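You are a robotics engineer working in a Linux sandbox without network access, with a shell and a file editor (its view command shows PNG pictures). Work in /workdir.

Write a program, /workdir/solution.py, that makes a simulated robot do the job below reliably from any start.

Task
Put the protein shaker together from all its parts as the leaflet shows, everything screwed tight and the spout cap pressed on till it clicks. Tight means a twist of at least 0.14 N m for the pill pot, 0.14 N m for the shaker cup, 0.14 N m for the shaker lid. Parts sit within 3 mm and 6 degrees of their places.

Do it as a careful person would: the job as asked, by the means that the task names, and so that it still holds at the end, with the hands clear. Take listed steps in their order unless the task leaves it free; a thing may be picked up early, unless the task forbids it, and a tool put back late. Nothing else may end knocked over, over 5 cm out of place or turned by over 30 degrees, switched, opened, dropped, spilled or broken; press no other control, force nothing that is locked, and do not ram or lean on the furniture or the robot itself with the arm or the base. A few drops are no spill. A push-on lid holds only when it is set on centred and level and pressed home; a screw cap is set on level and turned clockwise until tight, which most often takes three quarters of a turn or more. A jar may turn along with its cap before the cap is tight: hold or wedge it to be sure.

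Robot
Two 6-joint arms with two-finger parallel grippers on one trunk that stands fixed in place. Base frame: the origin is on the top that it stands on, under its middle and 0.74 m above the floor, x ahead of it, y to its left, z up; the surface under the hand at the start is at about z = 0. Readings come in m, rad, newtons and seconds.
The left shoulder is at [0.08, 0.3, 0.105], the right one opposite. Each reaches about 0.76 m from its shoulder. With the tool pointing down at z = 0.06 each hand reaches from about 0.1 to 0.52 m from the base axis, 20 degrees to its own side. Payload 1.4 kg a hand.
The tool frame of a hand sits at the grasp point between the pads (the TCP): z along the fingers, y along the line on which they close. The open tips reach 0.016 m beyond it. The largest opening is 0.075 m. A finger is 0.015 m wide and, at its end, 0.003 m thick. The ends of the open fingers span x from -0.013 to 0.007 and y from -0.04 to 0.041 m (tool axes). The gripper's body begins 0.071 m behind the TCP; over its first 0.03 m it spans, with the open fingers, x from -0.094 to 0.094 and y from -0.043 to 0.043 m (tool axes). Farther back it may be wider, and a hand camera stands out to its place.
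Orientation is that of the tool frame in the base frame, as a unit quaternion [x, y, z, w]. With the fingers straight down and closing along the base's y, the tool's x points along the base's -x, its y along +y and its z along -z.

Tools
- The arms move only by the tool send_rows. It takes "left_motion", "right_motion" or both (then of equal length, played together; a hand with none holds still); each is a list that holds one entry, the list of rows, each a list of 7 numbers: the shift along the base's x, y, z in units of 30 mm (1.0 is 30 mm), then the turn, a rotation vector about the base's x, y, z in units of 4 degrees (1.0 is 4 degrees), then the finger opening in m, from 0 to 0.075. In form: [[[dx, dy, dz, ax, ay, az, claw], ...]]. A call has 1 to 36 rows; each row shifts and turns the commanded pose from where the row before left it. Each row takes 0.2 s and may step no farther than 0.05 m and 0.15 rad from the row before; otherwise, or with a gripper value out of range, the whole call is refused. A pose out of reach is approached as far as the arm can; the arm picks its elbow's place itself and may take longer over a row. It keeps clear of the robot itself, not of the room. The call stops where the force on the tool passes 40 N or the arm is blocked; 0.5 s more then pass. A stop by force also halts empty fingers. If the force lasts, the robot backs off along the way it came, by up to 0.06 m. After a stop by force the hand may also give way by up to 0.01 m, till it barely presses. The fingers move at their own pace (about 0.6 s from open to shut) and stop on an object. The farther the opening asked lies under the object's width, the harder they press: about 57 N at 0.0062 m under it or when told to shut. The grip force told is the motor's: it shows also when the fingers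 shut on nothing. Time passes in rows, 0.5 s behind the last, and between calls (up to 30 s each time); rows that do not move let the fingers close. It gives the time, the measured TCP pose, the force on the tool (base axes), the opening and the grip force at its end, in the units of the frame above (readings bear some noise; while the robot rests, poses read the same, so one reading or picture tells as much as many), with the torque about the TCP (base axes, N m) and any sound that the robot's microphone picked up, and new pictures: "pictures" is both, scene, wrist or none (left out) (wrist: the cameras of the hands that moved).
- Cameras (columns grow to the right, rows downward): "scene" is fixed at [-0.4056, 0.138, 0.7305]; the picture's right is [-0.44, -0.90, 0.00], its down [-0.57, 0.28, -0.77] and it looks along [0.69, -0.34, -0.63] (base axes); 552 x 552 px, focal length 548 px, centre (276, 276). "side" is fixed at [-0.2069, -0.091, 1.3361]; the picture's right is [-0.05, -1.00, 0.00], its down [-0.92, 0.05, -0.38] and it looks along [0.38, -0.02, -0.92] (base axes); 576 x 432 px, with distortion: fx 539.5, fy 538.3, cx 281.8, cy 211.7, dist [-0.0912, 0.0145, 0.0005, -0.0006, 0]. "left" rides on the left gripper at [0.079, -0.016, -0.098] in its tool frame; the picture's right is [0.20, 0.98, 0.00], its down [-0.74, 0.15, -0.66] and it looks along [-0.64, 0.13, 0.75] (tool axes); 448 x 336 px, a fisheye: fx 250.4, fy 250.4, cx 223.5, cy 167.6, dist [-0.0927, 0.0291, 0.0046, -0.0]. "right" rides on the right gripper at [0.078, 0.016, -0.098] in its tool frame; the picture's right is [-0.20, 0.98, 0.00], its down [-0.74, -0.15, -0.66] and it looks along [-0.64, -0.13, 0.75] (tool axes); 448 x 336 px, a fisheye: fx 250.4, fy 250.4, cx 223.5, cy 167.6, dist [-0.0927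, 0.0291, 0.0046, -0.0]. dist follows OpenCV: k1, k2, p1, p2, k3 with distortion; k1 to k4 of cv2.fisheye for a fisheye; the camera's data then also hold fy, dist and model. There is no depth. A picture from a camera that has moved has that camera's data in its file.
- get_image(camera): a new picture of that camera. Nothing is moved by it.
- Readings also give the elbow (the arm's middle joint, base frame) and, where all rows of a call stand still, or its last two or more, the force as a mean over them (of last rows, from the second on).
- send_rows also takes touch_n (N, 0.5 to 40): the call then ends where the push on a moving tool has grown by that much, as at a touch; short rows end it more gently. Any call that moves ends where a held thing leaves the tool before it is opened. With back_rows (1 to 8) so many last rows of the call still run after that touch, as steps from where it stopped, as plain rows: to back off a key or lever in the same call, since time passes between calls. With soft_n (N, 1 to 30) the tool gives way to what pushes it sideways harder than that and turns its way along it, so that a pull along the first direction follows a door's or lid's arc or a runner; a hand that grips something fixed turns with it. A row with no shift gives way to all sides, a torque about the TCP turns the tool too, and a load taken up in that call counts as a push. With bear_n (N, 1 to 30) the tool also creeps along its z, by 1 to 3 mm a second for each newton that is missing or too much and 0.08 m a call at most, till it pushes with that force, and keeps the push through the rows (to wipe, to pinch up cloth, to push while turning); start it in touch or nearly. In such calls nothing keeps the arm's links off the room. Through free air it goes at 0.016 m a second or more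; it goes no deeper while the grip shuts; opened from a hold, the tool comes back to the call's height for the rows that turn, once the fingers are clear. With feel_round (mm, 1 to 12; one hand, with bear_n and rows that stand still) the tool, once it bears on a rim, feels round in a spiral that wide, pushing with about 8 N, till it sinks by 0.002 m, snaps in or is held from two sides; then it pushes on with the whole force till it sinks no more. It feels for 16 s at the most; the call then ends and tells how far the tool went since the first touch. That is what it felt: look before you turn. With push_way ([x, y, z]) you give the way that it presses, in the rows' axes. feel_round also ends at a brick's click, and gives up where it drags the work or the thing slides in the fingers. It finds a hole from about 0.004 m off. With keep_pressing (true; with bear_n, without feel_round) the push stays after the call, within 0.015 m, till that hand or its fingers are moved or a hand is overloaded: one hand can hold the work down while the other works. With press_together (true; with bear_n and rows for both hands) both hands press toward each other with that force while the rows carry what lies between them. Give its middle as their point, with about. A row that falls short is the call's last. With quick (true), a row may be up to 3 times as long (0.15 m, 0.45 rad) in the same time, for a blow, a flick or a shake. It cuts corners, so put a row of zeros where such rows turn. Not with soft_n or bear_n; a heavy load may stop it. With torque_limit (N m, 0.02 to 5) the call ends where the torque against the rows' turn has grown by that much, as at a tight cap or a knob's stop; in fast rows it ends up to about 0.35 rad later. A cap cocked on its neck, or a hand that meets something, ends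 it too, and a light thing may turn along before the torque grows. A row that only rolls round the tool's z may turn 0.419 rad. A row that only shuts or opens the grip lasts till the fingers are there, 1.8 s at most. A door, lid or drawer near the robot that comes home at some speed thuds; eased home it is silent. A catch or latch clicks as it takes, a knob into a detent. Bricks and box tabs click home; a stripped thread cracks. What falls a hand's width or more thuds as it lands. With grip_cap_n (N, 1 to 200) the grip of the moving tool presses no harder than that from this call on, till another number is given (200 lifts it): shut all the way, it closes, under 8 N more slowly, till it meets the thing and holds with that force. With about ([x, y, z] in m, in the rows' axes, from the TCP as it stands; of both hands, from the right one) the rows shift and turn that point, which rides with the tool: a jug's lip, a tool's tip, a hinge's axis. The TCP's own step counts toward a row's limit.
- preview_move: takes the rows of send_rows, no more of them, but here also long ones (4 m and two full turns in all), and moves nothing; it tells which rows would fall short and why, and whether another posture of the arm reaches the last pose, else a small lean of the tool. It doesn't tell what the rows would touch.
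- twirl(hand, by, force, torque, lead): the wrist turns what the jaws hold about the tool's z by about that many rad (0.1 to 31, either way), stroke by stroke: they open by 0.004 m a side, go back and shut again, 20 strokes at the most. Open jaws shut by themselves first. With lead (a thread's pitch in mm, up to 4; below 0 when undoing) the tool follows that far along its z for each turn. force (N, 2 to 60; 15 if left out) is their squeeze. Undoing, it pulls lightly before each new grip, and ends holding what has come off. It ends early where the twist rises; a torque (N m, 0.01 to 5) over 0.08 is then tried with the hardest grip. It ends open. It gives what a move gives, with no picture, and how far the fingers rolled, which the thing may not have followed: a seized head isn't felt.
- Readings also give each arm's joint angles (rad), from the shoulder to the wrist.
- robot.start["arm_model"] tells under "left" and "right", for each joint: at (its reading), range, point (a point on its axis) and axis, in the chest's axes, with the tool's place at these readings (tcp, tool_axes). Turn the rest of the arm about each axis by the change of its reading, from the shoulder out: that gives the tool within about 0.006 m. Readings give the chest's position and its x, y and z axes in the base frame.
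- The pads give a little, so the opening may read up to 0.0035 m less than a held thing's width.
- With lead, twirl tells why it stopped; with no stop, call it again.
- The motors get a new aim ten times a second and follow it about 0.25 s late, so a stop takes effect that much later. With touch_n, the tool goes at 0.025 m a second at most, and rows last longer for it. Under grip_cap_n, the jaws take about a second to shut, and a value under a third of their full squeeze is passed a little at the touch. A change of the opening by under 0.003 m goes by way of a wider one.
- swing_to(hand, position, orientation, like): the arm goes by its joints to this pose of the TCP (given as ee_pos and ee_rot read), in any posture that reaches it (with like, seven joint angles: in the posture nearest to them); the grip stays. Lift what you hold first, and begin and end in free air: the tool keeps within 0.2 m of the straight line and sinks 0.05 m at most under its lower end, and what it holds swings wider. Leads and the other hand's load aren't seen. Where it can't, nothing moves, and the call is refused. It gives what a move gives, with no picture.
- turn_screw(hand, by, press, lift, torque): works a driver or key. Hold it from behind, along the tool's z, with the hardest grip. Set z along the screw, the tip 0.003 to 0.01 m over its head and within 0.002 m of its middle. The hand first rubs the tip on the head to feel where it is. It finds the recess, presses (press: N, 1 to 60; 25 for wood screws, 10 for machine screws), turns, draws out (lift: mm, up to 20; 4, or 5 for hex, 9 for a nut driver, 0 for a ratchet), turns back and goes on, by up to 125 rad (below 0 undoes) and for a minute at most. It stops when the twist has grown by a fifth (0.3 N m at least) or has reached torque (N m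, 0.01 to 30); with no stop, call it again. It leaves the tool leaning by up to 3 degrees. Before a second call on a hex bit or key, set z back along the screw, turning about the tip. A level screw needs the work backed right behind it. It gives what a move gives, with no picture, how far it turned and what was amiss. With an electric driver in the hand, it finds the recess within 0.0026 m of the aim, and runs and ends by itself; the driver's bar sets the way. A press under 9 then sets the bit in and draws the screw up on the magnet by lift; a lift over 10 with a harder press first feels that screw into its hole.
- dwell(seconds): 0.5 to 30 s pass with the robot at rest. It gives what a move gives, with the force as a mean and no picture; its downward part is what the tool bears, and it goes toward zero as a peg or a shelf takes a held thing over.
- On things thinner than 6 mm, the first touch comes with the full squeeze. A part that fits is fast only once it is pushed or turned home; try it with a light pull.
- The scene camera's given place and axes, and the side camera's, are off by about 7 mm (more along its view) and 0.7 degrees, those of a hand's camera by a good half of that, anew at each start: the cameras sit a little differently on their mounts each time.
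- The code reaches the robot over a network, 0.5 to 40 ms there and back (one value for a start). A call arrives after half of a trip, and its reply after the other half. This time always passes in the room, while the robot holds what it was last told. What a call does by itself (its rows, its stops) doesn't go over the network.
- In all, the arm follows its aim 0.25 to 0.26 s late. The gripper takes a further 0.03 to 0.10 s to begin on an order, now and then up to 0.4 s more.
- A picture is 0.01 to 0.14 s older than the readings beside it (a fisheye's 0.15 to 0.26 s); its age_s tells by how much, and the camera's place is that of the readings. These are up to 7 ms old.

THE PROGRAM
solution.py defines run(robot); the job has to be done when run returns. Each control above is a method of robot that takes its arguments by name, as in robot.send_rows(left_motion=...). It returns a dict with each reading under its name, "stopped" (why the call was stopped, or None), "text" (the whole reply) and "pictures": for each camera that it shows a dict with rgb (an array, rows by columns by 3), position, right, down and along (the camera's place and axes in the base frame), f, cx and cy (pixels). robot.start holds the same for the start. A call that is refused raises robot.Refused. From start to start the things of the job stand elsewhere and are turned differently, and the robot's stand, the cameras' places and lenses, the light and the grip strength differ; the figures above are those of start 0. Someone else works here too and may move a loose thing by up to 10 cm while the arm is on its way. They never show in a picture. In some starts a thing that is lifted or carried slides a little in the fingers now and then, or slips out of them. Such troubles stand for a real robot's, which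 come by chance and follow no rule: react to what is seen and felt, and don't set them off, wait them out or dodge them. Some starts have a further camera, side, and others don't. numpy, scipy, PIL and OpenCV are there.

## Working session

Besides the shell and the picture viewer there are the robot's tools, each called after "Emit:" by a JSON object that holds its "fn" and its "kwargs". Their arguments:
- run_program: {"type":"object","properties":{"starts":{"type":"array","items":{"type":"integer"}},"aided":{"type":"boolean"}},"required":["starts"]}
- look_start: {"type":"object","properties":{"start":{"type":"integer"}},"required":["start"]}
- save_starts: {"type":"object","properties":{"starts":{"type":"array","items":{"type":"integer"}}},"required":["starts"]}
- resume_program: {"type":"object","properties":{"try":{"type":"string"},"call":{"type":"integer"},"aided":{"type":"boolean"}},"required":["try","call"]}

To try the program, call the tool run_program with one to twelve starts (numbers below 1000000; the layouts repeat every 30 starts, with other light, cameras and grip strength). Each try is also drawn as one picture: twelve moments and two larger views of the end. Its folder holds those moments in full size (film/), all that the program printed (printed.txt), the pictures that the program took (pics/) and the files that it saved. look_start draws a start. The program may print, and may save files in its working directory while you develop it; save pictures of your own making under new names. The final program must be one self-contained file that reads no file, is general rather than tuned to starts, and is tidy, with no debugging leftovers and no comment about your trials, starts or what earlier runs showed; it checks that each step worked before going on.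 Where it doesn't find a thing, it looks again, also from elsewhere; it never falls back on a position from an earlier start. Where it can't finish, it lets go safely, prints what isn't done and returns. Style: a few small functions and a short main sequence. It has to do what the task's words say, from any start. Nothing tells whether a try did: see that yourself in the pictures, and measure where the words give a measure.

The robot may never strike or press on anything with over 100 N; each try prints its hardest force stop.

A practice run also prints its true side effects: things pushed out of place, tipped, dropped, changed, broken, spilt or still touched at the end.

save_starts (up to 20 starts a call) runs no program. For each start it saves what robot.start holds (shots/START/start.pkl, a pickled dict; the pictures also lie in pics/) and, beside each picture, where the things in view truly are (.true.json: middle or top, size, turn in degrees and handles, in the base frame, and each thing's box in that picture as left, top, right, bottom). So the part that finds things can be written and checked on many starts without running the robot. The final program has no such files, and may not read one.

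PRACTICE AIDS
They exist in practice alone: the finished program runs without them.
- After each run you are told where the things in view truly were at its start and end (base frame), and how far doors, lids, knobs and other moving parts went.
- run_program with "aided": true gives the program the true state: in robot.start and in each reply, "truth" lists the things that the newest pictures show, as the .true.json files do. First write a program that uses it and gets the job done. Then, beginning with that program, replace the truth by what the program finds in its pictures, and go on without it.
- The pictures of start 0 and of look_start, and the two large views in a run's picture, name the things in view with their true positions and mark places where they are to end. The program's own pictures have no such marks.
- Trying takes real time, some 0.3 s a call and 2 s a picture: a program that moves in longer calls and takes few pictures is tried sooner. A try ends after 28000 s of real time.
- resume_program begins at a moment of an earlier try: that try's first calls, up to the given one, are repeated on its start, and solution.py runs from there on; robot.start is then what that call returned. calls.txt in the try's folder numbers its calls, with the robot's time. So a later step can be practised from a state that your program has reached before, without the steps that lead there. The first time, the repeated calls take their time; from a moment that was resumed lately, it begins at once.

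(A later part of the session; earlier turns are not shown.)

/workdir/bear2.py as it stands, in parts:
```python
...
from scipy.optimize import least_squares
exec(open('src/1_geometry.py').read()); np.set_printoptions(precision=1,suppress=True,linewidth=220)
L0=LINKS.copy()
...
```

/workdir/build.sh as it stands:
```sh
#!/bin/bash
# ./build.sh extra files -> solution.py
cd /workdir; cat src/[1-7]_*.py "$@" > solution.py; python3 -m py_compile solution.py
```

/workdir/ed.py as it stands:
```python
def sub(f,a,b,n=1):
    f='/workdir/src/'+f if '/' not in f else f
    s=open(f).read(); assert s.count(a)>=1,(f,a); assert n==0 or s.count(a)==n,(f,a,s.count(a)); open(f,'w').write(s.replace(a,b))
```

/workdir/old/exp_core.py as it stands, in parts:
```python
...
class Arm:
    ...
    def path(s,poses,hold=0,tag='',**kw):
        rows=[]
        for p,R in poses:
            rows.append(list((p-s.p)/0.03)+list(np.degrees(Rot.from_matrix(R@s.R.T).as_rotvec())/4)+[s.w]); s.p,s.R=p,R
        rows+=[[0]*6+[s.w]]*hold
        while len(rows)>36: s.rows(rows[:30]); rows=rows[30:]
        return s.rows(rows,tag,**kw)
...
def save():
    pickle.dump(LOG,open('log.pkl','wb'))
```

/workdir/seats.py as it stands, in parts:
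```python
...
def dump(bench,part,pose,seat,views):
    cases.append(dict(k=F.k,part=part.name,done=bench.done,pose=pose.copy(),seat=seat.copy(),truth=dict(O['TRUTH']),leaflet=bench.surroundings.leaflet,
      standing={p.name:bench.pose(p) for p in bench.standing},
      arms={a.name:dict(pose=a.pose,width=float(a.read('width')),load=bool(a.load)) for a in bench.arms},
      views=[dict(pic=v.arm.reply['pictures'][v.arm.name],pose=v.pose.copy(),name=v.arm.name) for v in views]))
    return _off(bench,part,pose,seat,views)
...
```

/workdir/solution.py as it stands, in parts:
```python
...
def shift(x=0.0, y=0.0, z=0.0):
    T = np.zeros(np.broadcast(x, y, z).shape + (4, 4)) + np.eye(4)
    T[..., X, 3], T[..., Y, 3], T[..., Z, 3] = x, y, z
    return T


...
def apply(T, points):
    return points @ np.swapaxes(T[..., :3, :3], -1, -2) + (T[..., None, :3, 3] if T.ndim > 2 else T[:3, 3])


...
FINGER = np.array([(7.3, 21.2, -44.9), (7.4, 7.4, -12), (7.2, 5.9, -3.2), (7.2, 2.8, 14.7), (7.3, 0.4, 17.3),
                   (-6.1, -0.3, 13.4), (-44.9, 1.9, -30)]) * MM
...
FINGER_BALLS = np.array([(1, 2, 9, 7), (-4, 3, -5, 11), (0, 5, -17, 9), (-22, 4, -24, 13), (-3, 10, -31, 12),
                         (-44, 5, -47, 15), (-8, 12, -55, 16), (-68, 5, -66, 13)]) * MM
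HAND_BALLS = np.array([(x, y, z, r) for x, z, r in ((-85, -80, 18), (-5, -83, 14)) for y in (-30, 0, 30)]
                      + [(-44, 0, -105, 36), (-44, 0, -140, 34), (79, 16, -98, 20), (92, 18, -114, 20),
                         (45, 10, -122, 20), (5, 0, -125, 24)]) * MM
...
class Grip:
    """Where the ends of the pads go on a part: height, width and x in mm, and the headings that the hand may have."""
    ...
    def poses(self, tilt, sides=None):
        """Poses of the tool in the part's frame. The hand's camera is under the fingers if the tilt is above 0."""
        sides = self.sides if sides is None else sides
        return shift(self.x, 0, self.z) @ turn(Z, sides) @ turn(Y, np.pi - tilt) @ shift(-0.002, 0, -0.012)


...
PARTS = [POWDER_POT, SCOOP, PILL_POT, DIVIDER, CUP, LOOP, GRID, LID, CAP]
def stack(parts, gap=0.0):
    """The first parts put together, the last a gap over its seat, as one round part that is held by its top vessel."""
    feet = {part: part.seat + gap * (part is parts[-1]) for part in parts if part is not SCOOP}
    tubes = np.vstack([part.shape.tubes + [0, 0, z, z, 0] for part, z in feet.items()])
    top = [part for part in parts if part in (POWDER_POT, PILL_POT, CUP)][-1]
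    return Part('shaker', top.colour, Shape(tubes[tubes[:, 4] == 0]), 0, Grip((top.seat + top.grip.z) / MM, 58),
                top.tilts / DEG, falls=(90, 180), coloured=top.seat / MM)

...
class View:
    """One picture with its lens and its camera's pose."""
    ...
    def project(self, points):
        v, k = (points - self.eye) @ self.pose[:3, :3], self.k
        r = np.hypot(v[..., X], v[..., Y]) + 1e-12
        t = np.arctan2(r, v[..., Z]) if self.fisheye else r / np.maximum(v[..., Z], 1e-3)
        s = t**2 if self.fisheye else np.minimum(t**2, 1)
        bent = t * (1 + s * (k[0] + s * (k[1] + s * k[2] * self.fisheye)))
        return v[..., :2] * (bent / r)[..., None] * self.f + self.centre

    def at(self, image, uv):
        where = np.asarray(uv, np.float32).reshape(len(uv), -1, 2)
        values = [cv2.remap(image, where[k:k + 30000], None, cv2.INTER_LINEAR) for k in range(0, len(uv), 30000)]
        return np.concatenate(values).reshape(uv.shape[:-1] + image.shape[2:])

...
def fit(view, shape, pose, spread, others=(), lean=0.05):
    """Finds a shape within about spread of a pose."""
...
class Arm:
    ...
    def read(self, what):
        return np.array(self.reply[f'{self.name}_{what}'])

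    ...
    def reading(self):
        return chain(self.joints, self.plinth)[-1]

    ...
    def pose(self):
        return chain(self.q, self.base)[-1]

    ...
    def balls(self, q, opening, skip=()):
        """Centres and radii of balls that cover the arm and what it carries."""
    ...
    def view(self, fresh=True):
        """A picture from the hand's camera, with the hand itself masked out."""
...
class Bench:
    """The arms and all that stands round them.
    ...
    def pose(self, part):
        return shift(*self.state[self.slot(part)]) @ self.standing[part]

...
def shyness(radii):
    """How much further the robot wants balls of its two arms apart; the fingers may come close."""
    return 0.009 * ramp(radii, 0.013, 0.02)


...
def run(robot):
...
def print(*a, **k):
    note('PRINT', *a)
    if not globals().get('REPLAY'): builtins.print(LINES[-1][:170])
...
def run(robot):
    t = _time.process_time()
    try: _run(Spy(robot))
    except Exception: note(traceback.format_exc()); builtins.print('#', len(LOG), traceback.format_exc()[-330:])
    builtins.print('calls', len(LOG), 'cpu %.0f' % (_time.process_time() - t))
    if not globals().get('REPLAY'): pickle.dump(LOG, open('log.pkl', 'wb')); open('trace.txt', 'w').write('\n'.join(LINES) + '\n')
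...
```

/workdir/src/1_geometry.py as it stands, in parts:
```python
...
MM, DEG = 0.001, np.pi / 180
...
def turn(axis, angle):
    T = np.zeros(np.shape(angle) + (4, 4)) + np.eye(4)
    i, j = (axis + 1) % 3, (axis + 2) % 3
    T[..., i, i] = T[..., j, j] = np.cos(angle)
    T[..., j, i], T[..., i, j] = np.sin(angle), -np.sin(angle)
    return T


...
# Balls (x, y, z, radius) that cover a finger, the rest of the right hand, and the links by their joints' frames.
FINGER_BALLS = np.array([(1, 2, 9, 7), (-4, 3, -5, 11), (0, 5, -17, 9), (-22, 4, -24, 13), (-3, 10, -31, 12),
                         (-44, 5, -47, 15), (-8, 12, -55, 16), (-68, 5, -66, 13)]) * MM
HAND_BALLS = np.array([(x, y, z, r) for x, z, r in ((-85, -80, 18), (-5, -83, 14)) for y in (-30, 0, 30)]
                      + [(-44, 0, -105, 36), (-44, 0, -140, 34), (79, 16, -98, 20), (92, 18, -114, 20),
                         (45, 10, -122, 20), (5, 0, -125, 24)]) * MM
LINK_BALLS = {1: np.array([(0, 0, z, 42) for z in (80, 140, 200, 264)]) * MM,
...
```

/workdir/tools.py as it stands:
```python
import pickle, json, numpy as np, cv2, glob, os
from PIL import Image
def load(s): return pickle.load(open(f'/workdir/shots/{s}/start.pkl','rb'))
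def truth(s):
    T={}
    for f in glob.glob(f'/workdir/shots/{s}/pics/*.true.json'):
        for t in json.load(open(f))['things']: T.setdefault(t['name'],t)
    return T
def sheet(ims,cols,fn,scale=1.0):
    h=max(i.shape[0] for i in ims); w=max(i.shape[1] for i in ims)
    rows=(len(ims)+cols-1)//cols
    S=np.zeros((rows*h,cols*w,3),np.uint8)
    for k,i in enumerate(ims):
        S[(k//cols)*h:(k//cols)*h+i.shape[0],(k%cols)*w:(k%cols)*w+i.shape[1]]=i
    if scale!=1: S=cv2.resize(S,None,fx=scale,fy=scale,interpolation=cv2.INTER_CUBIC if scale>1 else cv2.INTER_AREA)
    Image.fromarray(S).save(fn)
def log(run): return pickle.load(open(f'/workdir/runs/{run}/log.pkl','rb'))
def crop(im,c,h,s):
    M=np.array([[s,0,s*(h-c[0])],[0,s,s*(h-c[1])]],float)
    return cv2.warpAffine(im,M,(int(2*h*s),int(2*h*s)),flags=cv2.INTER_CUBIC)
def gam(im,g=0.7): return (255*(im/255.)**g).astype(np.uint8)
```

View /workdir/v/a.png

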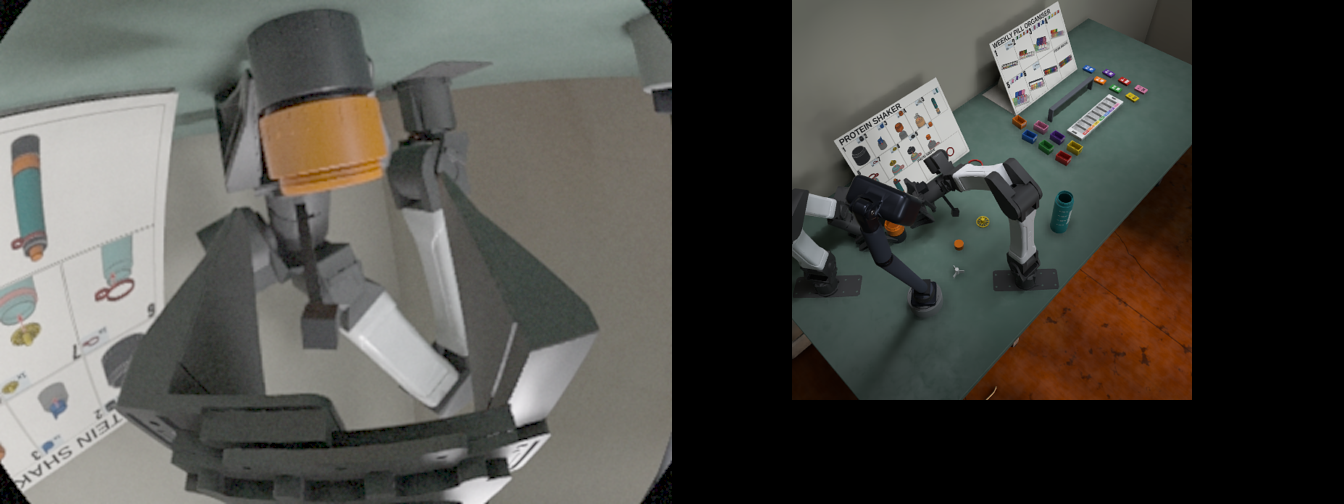

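```bash
cd /workdir && cat > state.py <<'E'
# exec after setting RUN, UPTO: replays the run's own solution.py up to a call; leaves B (bench) and the module's names
import sys,io,contextlib; from tools import *
REC=log(RUN)
class Done(BaseException): pass
class Fake:
    Refused=ValueError
    def __init__(s): s.start=REC[0][2]; s.k=0
    def __getattr__(s,name):
        def f(**kw):
            s.k+=1
            if s.k>=len(REC) or s.k>UPTO: raise Done
            return REC[s.k][2]
        return f
REPLAY=True; exec(compile(open(f'runs/{RUN}/solution.py').read(),'old','exec'))
_B=Bench.__init__
def init(s,r):
    global B; B=s; _B(s,r)
Bench.__init__=init; F=Fake()
with contextlib.redirect_stdout(io.StringIO()):
    try: run(F)
    except Done: pass
E
cat > t.py <<'E'
RUN,UPTO='028_start4',312
exec(open('state.py').read())
L,R=B.arms
pickle.dump(dict(L=L.pose,R=R.pose,mount=R.mount,pic=REC[312][2]['pictures']['right'],err=B.state,Lq=L.q,Lb=L.base,pot=B.pose(B.shaker)),open('/tmp/s.pkl','wb'))
print(L.pose[:3,3]*1e3,np.degrees(np.arccos(-L.pose[2,2])),np.degrees(np.arcsin(L.pose[2,1])),'read',L.reading[:3,3]*1e3,np.degrees(np.arccos(-L.reading[2,2])))
c,r=L.balls(L.q,0.057); k=np.argsort(c[:,2]-r)[:5]; print(k,(c[k,2]-r[k])*1e3)
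print(np.degrees(B.state[:7]),B.state[7:10]*1e3,np.degrees(B.state[12:19]),B.state[19:22]*1e3)
E
python3 t.py; cat > t2.py <<'E'
from tools import *; REPLAY=True; exec(open('solution.py').read())
s=pickle.load(open('/tmp/s.pkl','rb')); v=View(s['pic'],s['R']@s['mount'])
seen=fit(v,stack(PARTS[:3],.0045).shape,s['pot'],0.01); print(seen.pose[:3,3]*1e3,s['pot'][:3,3]*1e3)
v.pose=shift(*(s['pot']-seen.pose)[:3,3])@v.pose
c=np.array([185,85]);h=75;z=6
im=gam(crop(s['pic']['rgb'],c,h,z),0.5).copy()
for side in (-1,1):
    P=(np.vstack([FINGER,[(-.0816,0,-.071),(-.094,0,-.071),(-.094,0,-.101),(.007,0,-.101)]])+[0,.029,0])*[1,side,1]
    uv=(v.project(apply(s['L'],P))-c+h)*z
    cv2.polylines(im,[uv.astype(np.int32)],False,(255,255,0) if side>0 else (0,255,255),1)
    for u in uv: cv2.circle(im,tuple(u.astype(int)),3,(255,0,0),-1)
Image.fromarray(im[100:700]).save('v/a.png')
E
python3 t2.py
```

```text
#312 PRINT [227.3 114.1  30.2] 45.942 0.461 read [228.5 109.2  30.6] 45.814
#312 PRINT [14 13 12 31 39] [ 6.5  6.7  7.  13.9 14.5]
#312 PRINT [0.1 1.2 0.1 1.6 1.3 0.6 0.4] [ 4.4  4.2 -0.6] [ 0.   0.8 -0.3  0.1  0.3 -3.7  0.8] [-4.3  0.  -0.8]
#-1 PRINT [230.2 104.6   2.7] [224.6 105.2   0. ]
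```

View /workdir/v/a.png

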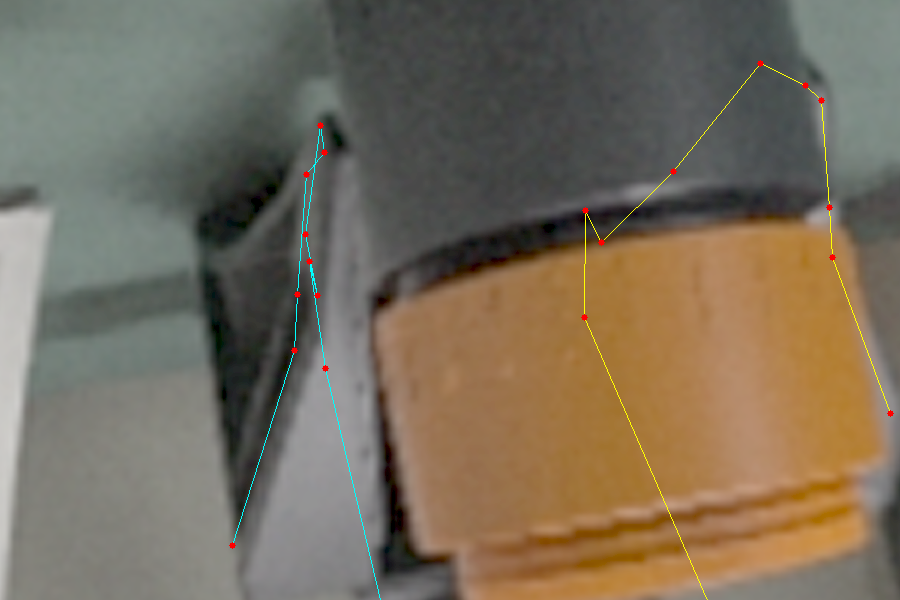

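```bash
cd /workdir
cat > t2.py <<'E'
from tools import *; REPLAY=True; exec(open('solution.py').read())
C=pickle.load(open('cases/026_start17.pkl','rb'))+pickle.load(open('cases/027_start17.pkl','rb'))
O=[]
for c in C:
    for v in c['views']:
        w='left' if v['name']=='right' else 'right'; a=c['arms'][w]
        e=apply(inv(a['pose']),v['pose'][:3,3]); view=View(v['pic'],v['pose'])
        uv=view.project(apply(a['pose'],np.array([[-.095,0,-.06],[.1,0,-.11],[0,0,0]])))
        ok=(view.at(view.free,uv)>0.5)
        if ok[:2].any(): O.append((c['k'],c['part'],v['name'],e*1e3,ok,uv.round().ravel()))
for o in O: builtins.print(*o)
E
python3 t2.py | head -50
```

```text
53 scoop left [-164.1   72.9  -46.8] [ True False  True] [ 25. 225. -41.  97.  76.  93.]
53 scoop right [  19.1 -225.8   32.8] [ True  True  True] [162. 293. 350. 315. 247. 233.]
61 scoop left [-158.    73.5  -41.6] [ True False  True] [ 19. 242. -46. 100.  72.  97.]
61 scoop right [  19.6 -224.8   25.4] [ True  True  True] [161. 288. 352. 309. 246. 225.]
68 scoop left [-155.5   75.3  -38.8] [ True False  True] [ 18. 253. -48. 104.  70. 102.]
68 scoop right [  17.7 -224.7   21.6] [ True  True  True] [161. 285. 353. 305. 247. 221.]
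78 scoop left [-149.3   75.3  -32. ] [ True False  True] [  9. 273. -55. 109.  63. 108.]
78 scoop right [  18.4 -224.9   12.4] [ True  True  True] [160. 277. 354. 298. 246. 211.]
87 scoop left [-173.4   74.3  -60.1] [ True False  True] [ 47. 195. -27.  88.  89.  83.]
87 scoop right [  18.8 -223.2   50.7] [ True  True  True] [165. 309. 351. 326. 249. 251.]
103 pill pot right [  51.  -224.     7.7] [ True  True  True] [144. 273. 336. 299. 221. 209.]
109 pill pot right [  52.6 -222.4   -0.6] [ True  True  True] [143. 266. 337. 293. 220. 201.]
114 pill pot right [  52.4 -222.9   -5.1] [ True  True  True] [143. 263. 338. 289. 220. 196.]
120 pill pot right [  53.3 -223.7   -4.5] [ True  True  True] [143. 263. 337. 290. 220. 197.]
124 pill pot right [  52.6 -223.4   -9.8] [ True  True  True] [142. 259. 337. 285. 219. 191.]
186 divider left [-190.6   79.8   37.5] [ True  True  True] [ 47. 239.  28. 130.  95. 106.]
186 divider right [ -58.8 -214.8   91.7] [ True  True  True] [178. 311. 329. 249. 233. 221.]
194 divider left [-184.6   80.1   41.7] [ True  True  True] [ 45. 249.  26. 134.  92. 112.]
194 divider right [ -60.3 -214.2   85.5] [ True  True  True] [176. 306. 329. 244. 232. 215.]
202 divider left [-180.8   79.7   44.7] [ True  True  True] [ 43. 256.  24. 136.  89. 116.]
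202 divider right [ -60.8 -215.    80.8] [ True  True  True] [175. 303. 329. 241. 230. 210.]
210 divider left [-180.9   79.2   44.7] [ True  True  True] [ 42. 255.  23. 135.  89. 115.]
210 divider right [ -59.6 -215.5   81. ] [ True  True  True] [174. 303. 328. 241. 230. 210.]
222 divider left [-175.3   78.4   48.6] [ True  True  True] [ 38. 267.  20. 141.  85. 122.]
222 divider right [ -62.2 -215.7   73.3] [ True  True  True] [171. 297. 328. 237. 228. 203.]
229 divider left [-195.1   77.6   33.8] [ True  True  True] [ 49. 228.  29. 126.  97.  99.]
229 divider right [ -55.4 -215.    97.1] [ True  True  True] [178. 317. 327. 253. 231. 228.]
245 cup left [-211.1  106.4  -35.5] [ True  True  True] [126. 101.  64.  32. 163.   7.]
245 cup right [  40.6 -185.5  160. ] [False  True  True] [218. 377. 360. 293. 253. 312.]
253 cup left [-204.6  104.6  -33.5] [ True  True  True] [126. 108.  62.  34. 163.   8.]
253 cup right [  38.8 -183.4  153.6] [False  True  True] [216. 376. 360. 291. 250. 309.]
257 cup left [-202.3  104.8  -30.2] [ True  True  True] [121. 114.  59.  37. 159.  11.]
257 cup right [  36.3 -185.6  150. ] [False  True  True] [215. 373. 360. 288. 250. 305.]
265 cup left [-200.3  105.4  -32.6] [ True  True  True] [127. 115.  62.  37. 164.  11.]
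265 cup right [  36.2 -181.3  150.2] [False  True  True] [216. 376. 361. 289. 251. 307.]
273 cup left [-203.1  104.1  -29.6] [ True  True  True] [120. 113.  58.  36. 158.  10.]
273 cup right [  37.6 -187.   150. ] [False  True  True] [215. 373. 360. 288. 249. 305.]
279 cup left [-199.6  106.   -33.3] [ True  True  True] [129. 115.  63.  36. 165.  11.]
279 cup right [  36.8 -180.5  150.1] [False  True  True] [216. 376. 362. 289. 251. 307.]
292 cup left [-196.7  103.3  -26.9] [ True  True  True] [118. 123.  56.  40. 157.  14.]
292 cup right [  33.7 -185.7  143.2] [False  True  True] [213. 371. 360. 285. 248. 300.]
368 carry loop left [-152.3  100.4   86.5] [ True  True  True] [ 72. 244.  36. 106.  95.  97.]
368 carry loop right [ -42.8 -210.3  104.7] [ True  True  True] [220. 306. 337. 192. 236. 205.]
372 carry loop left [-147.5  100.9   90.3] [ True  True  True] [ 71. 253.  34. 111.  92. 105.]
372 carry loop right [ -46.9 -211.1   99.6] [ True  True  True] [219. 301. 337. 188. 236. 198.]
376 carry loop left [-144.9  100.4   93.7] [ True  True  True] [ 69. 258.  32. 114.  89. 110.]
376 carry loop right [ -49.4 -212.9   96. ] [ True  True  True] [218. 298. 336. 184. 234. 194.]
383 carry loop left [-144.5  100.1   93.4] [ True  True  True] [ 70. 258.  32. 114.  89. 110.]
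383 carry loop right [ -49.1 -212.2   96. ] [ True  True  True] [218. 298. 336. 184. 234. 194.]
391 carry loop left [-145.   101.8   93.8] [ True  True  True] [ 72. 256.  34. 114.  91. 110.]Exception ignored on flushing sys.stdout:
BrokenPipeError: [Errno 32] Broken pipe
```

```bash
cd /workdir && cat > t2.py <<'E'
from tools import *; REPLAY=True; exec(open('solution.py').read())
C=pickle.load(open('cases/026_start17.pkl','rb'))+pickle.load(open('cases/027_start17.pkl','rb'))
O=[]; I=[]
for c in C:
    for v in c['views']:
        if (c['k'],v['name']) not in ((78,'right'),(222,'right'),(222,'left'),(391,'right')): continue
        w='left' if v['name']=='right' else 'right'; a=c['arms'][w]; sd=1 if w=='left' else -1
        view=View(v['pic'],v['pose']); m=view.project(apply(a['pose'],np.array([[0,0,-.06]])))[0]; h=125; z=2.6
        im=gam(crop(v['pic']['rgb'],m,h,z),0.5).copy()
        B=np.vstack([HAND_BALLS*[1,-sd,1,1]]+[(FINGER_BALLS+[0,a['width']/2,0,0])*[1,s,1,1] for s in (-1,1)])
        M=np.zeros(im.shape[:2],np.uint8)
        for b in B:
            p=apply(a['pose'],b[:3]); ax=np.linalg.svd((p-view.eye)[None])[2]; t=np.linspace(0,6.283,30)
            cv2.fillPoly(M,[((view.project(p+b[3]*(np.outer(np.cos(t),ax[1])+np.outer(np.sin(t),ax[2])))-m+h)*z).astype(np.int32)],1)
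        cv2.drawContours(im,cv2.findContours(M,cv2.RETR_LIST,cv2.CHAIN_APPROX_NONE)[0],-1,(255,255,0),1)
        for s in (-1,1):
            u=(view.project(apply(a['pose'],np.array([-.095,s*(.021+a['width']/2),-.045])))-m+h)*z; cv2.circle(im,tuple(u.astype(int)),3,(255,0,0),-1)
        I.append(im[60:560])
sheet(I[:4],2,'v/a.png')
E
python3 t2.py
```

```text
(no output)
```

View /workdir/v/a.png

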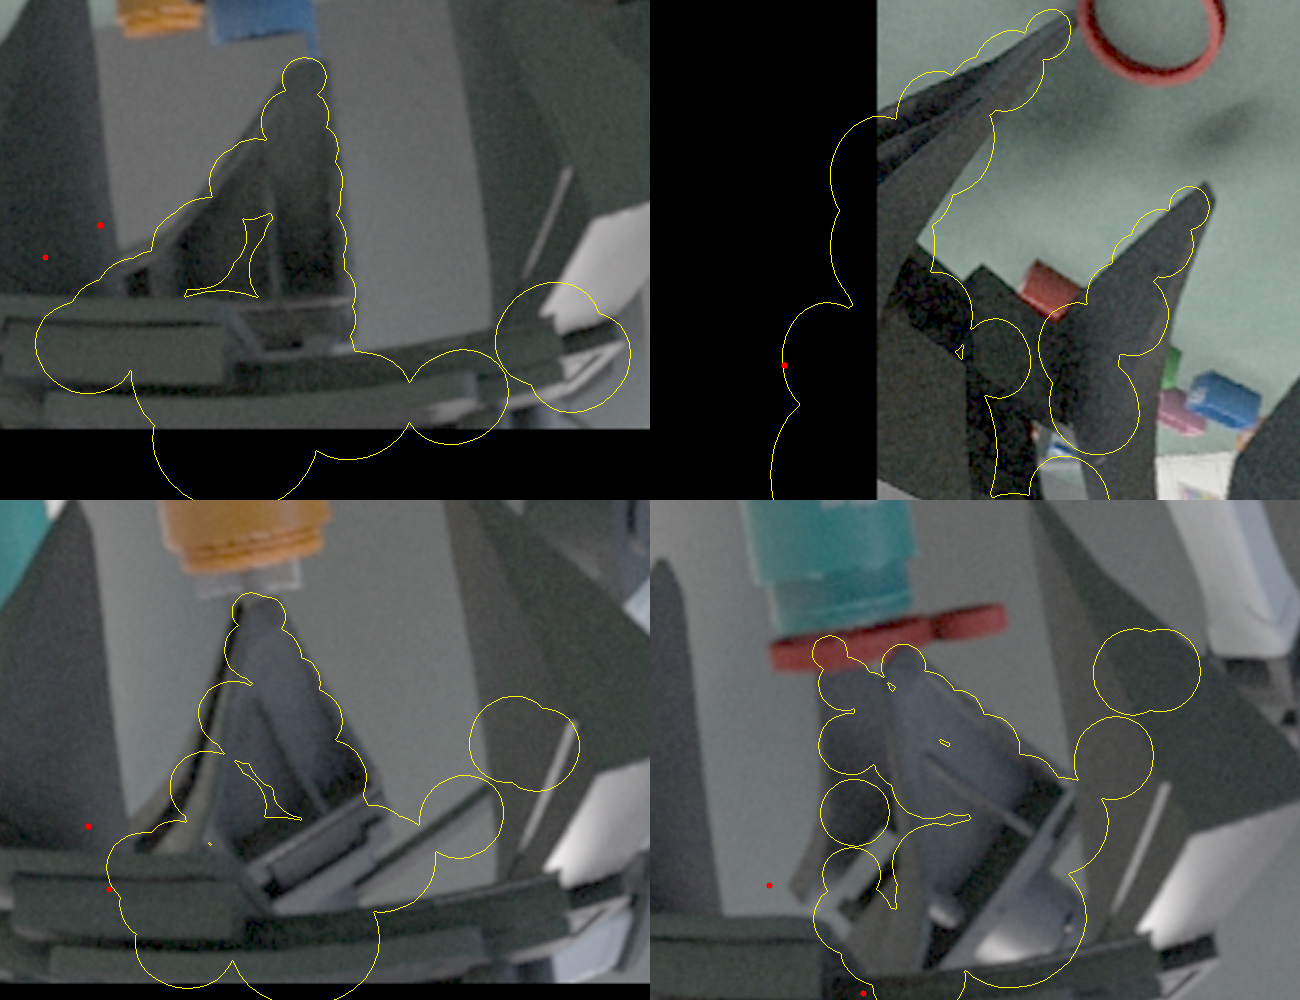

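```bash
cd /workdir && python3 - <<'E'
from ed import sub
sub('1_geometry.py',"""FINGER_BALLS = np.array([(1, 2, 9, 7), (-4, 3, -5, 11), (0, 5, -17, 9), (-22, 4, -24, 13), (-3, 10, -31, 12),
                         (-44, 5, -47, 15), (-8, 12, -55, 16), (-68, 5, -66, 13)]) * MM""",
"""FINGER_BALLS = np.array([(1, 2, 9, 7), (-4, 3, -5, 11), (0, 5, -17, 9), (-22, 4, -24, 13), (-3, 10, -31, 12),
                         (-42, 7, -42, 13), (-2, 14, -52, 12), (-64, 10, -52, 13), (-86, 15, -52, 9)]) * MM""")
sub('1_geometry.py',"""                      + [(-44, 0, -105, 36), (-44, 0, -140, 34), (79, 16, -98, 20), (92, 18, -114, 20),
                         (45, 10, -122, 20), (5, 0, -125, 24)]) * MM""",
"""                      + [(-44, 0, -105, 36), (-44, 0, -140, 34), (83, 17, -103, 17), (94, 19, -116, 18),
                         (45, 10, -122, 18), (5, 0, -125, 24)]) * MM""")
E
./build.sh src/dev.py; cat > t.py <<'E'
from tools import *; REPLAY=True; exec(open('solution.py').read()); P=builtins.print
def hand(T,w,sd):
    B=np.vstack([HAND_BALLS*[1,-sd,1,1]]+[(FINGER_BALLS+[0,w/2,0,0])*[1,s,1,1] for s in (-1,1)])
    return apply(T,B[:,:3]),B[:,3]
def pose(z,t,side=0,back=0): return turn(Z,side*DEG)@shift(-back*MM*np.sign(t))@Grip(z,58).poses(t*DEG,0)
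def solo(z,t,back,top):
    c,r=hand(pose(z,t,0,back),.058,1); n=len(HAND_BALLS)
    g=np.hypot(np.maximum(np.hypot(c[:n,0],c[:n,1])-.029,0),np.maximum(c[:n,2]-top*MM,0))-r[:n]
    cross=z+(5.3-back*np.cos(t*DEG))/np.sin(abs(t)*DEG)
    return (c[:,2]-r).min()*1e3,g.min()*1e3,cross
S=np.arange(-90,91,5)
for zh,th,bh in ((23,-39,0),(23,-39,3),(26,-41,3),(28,-42,4),(20,-37,3)):
  f,g,cr=solo(zh,th,bh,82); P('holder',zh,th,bh,'floor %.0f stack %.0f brush %.1f'%(f,g,((40-cr)*np.tan(-th*DEG))**2/58))
  ch,rh=hand(pose(zh,th,0,bh),.058,1)
  for zt,w in ((63,58),(77,49)):
    for tt in (60,66,72,78,-55,-62):
      f=solo(zt,tt,2,82)[0]
      if f<5: continue
      G=[]
      for s in S:
        c,r=hand(pose(zt,tt,s+180*(tt<0),2),(w+9)*MM,-1); G.append((cdist(c,ch)-r[:,None]-rh-shyness(r)[:,None]-shyness(rh)).min()*1e3)
      G=np.array(G); ok=S[G>3]
      if G.max()>3: P('    turner',zt,tt,'floor %.0f best %.0f'%(f,G.max()),'range>3',ok.min(),ok.max(),'>7',S[G>7][[0,-1]] if G.max()>7 else '')
for zh,th,bh in ((54,-55,3),(56,-57,3),(58,-58,3),(56,-55,4),(54,-57,3)):
  f,g,cr=solo(zh,th,bh,240); P('holder',zh,th,bh,'floor %.0f stack %.0f brush %.1f'%(f,g,((68.5-cr)*np.tan(-th*DEG))**2/58))
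for zh,th,bh in ((95,75,0),(112,85,0),(100,-65,0),(100,-70,0),(110,-75,0),(100,80,0)):
  f,g,cr=solo(zh,th,bh,240); P('holder',zh,th,bh,'floor %.0f stack %.0f'%(f,g))
E
python3 t.py
```

```text
holder 23 -39 0 floor 8 stack 24 brush 0.8
    turner 63 60 floor 29 best 6 range>3 -25 -10 >7 
    turner 63 66 floor 13 best 14 range>3 -25 20 >7 [-20  10]
    turner 63 -55 floor 19 best 14 range>3 -25 25 >7 [-20  20]
    turner 63 -62 floor 6 best 16 range>3 -25 25 >7 [-15  15]
    turner 77 60 floor 43 best 12 range>3 -85 -10 >7 [-80 -20]
    turner 77 66 floor 27 best 16 range>3 -85 15 >7 [-75   0]
    turner 77 72 floor 11 best 21 range>3 -80 50 >7 [-70  30]
    turner 77 -55 floor 33 best 21 range>3 -70 50 >7 [-55  35]
    turner 77 -62 floor 20 best 25 range>3 -65 65 >7 [-55  55]
holder 23 -39 3 floor 8 stack 27 brush 1.7
    turner 63 60 floor 29 best 9 range>3 -35 -5 >7 [-25 -15]
    turner 63 66 floor 13 best 16 range>3 -35 30 >7 [-25  20]
    turner 63 -55 floor 19 best 17 range>3 -30 30 >7 [-25  25]
    turner 63 -62 floor 6 best 18 range>3 -30 30 >7 [-20  20]
    turner 77 60 floor 43 best 14 range>3 -85 -5 >7 [-80 -15]
    turner 77 66 floor 27 best 19 range>3 -90 20 >7 [-80  10]
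    turner 77 72 floor 11 best 24 range>3 -85 50 >7 [-75  35]
    turner 77 -55 floor 33 best 23 range>3 -75 55 >7 [-65  45]
    turner 77 -62 floor 20 best 28 range>3 -70 70 >7 [-60  60]
holder 26 -41 3 floor 8 stack 29 brush 1.1
    turner 63 60 floor 29 best 12 range>3 -35 10 >7 [-20   0]
    turner 63 66 floor 13 best 18 range>3 -35 35 >7 [-20  20]
    turner 63 -55 floor 19 best 17 range>3 -30 30 >7 [-20  20]
    turner 63 -62 floor 6 best 17 range>3 -30 30 >7 [-20  20]
    turner 77 60 floor 43 best 16 range>3 -90 5 >7 [-85  -5]
    turner 77 66 floor 27 best 21 range>3 -90 25 >7 [-80  15]
    turner 77 72 floor 11 best 25 range>3 -80 50 >7 [-75  40]
    turner 77 -55 floor 33 best 26 range>3 -75 60 >7 [-65  50]
    turner 77 -62 floor 20 best 26 range>3 -70 70 >7 [-60  60]
holder 28 -42 4 floor 8 stack 31 brush 1.0
    turner 63 60 floor 29 best 14 range>3 -35 20 >7 [-20  10]
    turner 63 66 floor 13 best 18 range>3 -30 30 >7 [-20  20]
    turner 63 -55 floor 19 best 18 range>3 -30 30 >7 [-20  20]
    turner 63 -62 floor 6 best 18 range>3 -30 30 >7 [-20  20]
    turner 77 60 floor 43 best 18 range>3 -90 10 >7 [-85   0]
    turner 77 66 floor 27 best 23 range>3 -90 30 >7 [-80  20]
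    turner 77 72 floor 11 best 27 range>3 -80 50 >7 [-75  45]
    turner 77 -55 floor 33 best 26 range>3 -75 60 >7 [-70  55]
    turner 77 -62 floor 20 best 26 range>3 -70 70 >7 [-60  60]
holder 20 -37 3 floor 9 stack 24 brush 2.3
    turner 63 60 floor 29 best 6 range>3 -35 -20 >7 
    turner 63 66 floor 13 best 13 range>3 -35 15 >7 [-25   5]
    turner 63 -55 floor 19 best 14 range>3 -35 25 >7 [-25  15]
    turner 63 -62 floor 6 best 19 range>3 -30 30 >7 [-25  25]
    turner 77 60 floor 43 best 13 range>3 -85 -15 >7 [-80 -25]
    turner 77 66 floor 27 best 17 range>3 -85 10 >7 [-80  -5]
    turner 77 72 floor 11 best 21 range>3 -85 60 >7 [-70  25]
    turner 77 -55 floor 33 best 22 range>3 -70 50 >7 [-60  35]
    turner 77 -62 floor 20 best 28 range>3 -70 70 >7 [-60  60]
holder 54 -55 3 floor 10 stack 8 brush 3.6
holder 56 -57 3 floor 8 stack 12 brush 2.7
holder 58 -58 3 floor 8 stack 14 brush 1.7
holder 56 -55 4 floor 12 stack 8 brush 2.7
holder 54 -57 3 floor 6 stack 12 brush 4.2
holder 95 75 0 floor 21 stack 19
holder 112 85 0 floor 14 stack 37
holder 100 -65 0 floor 38 stack 26
holder 100 -70 0 floor 30 stack 36
holder 110 -75 0 floor 32 stack 46
holder 100 80 0 floor 14 stack 28
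```

```bash
cd /workdir && python3 - <<'E'
s=open('t.py').read().split("S=np.arange")[0]+'''
S=np.arange(-180,181,10)
for zh,th,bh in ((25,-40,3),(18,-35,3),(22,50,3),(20,48,3)):
  f,g,cr=solo(zh,th,bh,82); P('holder',zh,th,bh,'floor %.0f stack %.0f'%(f,g))
  ch,rh=hand(pose(zh,th,0,bh),.058,1)
  for zt,w in ((78,49),):
    for tt in (15,30,45,55,62,70,-30,-45,-55):
      f=solo(zt,tt,0,82)[0]
      G=[]
      for s in S:
        c,r=hand(pose(zt,tt,s+180*(tt<0)+180*(th>0),0),(w+14)*MM,-1); G.append((cdist(c,ch)-r[:,None]-rh-shyness(r)[:,None]-shyness(rh)).min()*1e3)
      G=np.array(G)
      if G.max()>3: P('    turner',zt,tt,'floor %.0f best %.0f'%(f,G.max()),S[G>6])
'''
open('t.py','w').write(s)
E
python3 t.py
```

```text
holder 25 -40 3 floor 8 stack 28
    turner 78 55 floor 58 best 5 []
    turner 78 62 floor 39 best 15 [-80 -70 -60 -50 -40 -30 -20 -10   0]
    turner 78 70 floor 17 best 21 [-70 -60 -50 -40 -30 -20 -10   0  10  20  30]
    turner 78 -45 floor 52 best 12 [-70 -60 -50 -40 -30 -20 -10]
    turner 78 -55 floor 34 best 22 [-60 -50 -40 -30 -20 -10   0  10  20  30  40]
holder 18 -35 3 floor 11 stack 22
    turner 78 62 floor 39 best 11 [-70 -60 -50 -40 -30]
    turner 78 70 floor 17 best 15 [-70 -60 -50 -40 -30 -20 -10   0  10]
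    turner 78 -45 floor 52 best 10 [-60 -50 -40 -30]
    turner 78 -55 floor 34 best 18 [-50 -40 -30 -20 -10   0  10  20]
holder 22 50 3 floor 16 stack 25
holder 20 48 3 floor 16 stack 23
```

```bash
cd /workdir && cat > t.py <<'E'
from tools import *
np.set_printoptions(precision=1,suppress=True,linewidth=200)
for d in sorted(glob.glob('runs/0[12]*')):
    if not os.path.exists(d+'/log.pkl'): continue
    L=log(d[5:]); prev=None; out=[]
    for k,(n,kw,r) in enumerate(L):
        T={t['name']:t for t in r.get('truth') or []}
        if 'powder scoop' in T and 'powder pot' in T:
            a,b=T['powder scoop'],T['powder pot']; rel=(np.array(a['centre'][:2])-b['centre'][:2])*1e3; z=(a['foot_top_z'][0]-b['foot_top_z'][0])*1e3
            if np.abs(rel).max()<8 and z<22:
                y=np.radians(a['yaw']); loc=np.array([[np.cos(y),np.sin(y)],[-np.sin(y),np.cos(y)]])@rel
                s=f"{loc[0]:.0f},{loc[1]:.0f},z{z:.0f},t{a['tilt']}"
                if prev is None or np.abs(np.r_[rel,z]-prev).max()>1.1: out.append(f'#{k} '+s); prev=np.r_[rel,z]
    if out: print(d[5:],' | '.join(out[:9]))
E
python3 t.py
```

```text
011_start4 #43 1,-0,z19,t0 | #44 1,2,z4,t0
012_start4 #46 0,-1,z16,t1 | #47 -1,-2,z4,t0 | #65 -3,-2,z4,t1
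017_start20 #48 -1,0,z16,t0 | #50 2,1,z4,t0 | #90 2,1,z4,t1 | #109 0,1,z4,t1 | #120 2,-5,z4,t0
018_start20 #50 0,0,z15,t2 | #52 -4,2,z4,t0
021_start4 #58 -1,-2,z18,t0 | #60 -1,-2,z4,t0 | #125 1,-0,z4,t0 | #131 0,-2,z4,t0
022_start4 #52 1,-0,z20,t0 | #54 0,-1,z4,t0 | #124 2,-1,z5,t0 | #130 2,-1,z4,t0
023_start4 #50 -0,-1,z20,t1 | #52 -0,-1,z4,t0 | #92 0,1,z16,t90
024_start17 #67 1,2,z19,t0 | #69 1,2,z4,t0 | #101 1,1,z4,t0 | #109 -0,2,z4,t1 | #120 0,2,z5,t0 | #158 -0,3,z5,t2
026_start17 #79 2,-1,z19,t0 | #81 1,1,z17,t0 | #84 1,1,z4,t0 | #158 1,1,z5,t1 | #164 1,-0,z4,t1 | #325 1,-1,z4,t1 | #333 1,-0,z4,t1 | #341 2,1,z4,t1
027_start17 #89 -2,0,z18,t1 | #90 -1,-0,z16,t1 | #95 -1,-0,z4,t0 | #141 -2,2,z4,t0
028_start17 #111 0,0,z20,t1 | #113 -1,-0,z18,t1 | #117 -1,-0,z4,t0 | #256 -0,1,z4,t0
028_start4 #133 0,0,z18,t1 | #139 -3,-1,z4,t0 | #310 -4,1,z4,t0
```

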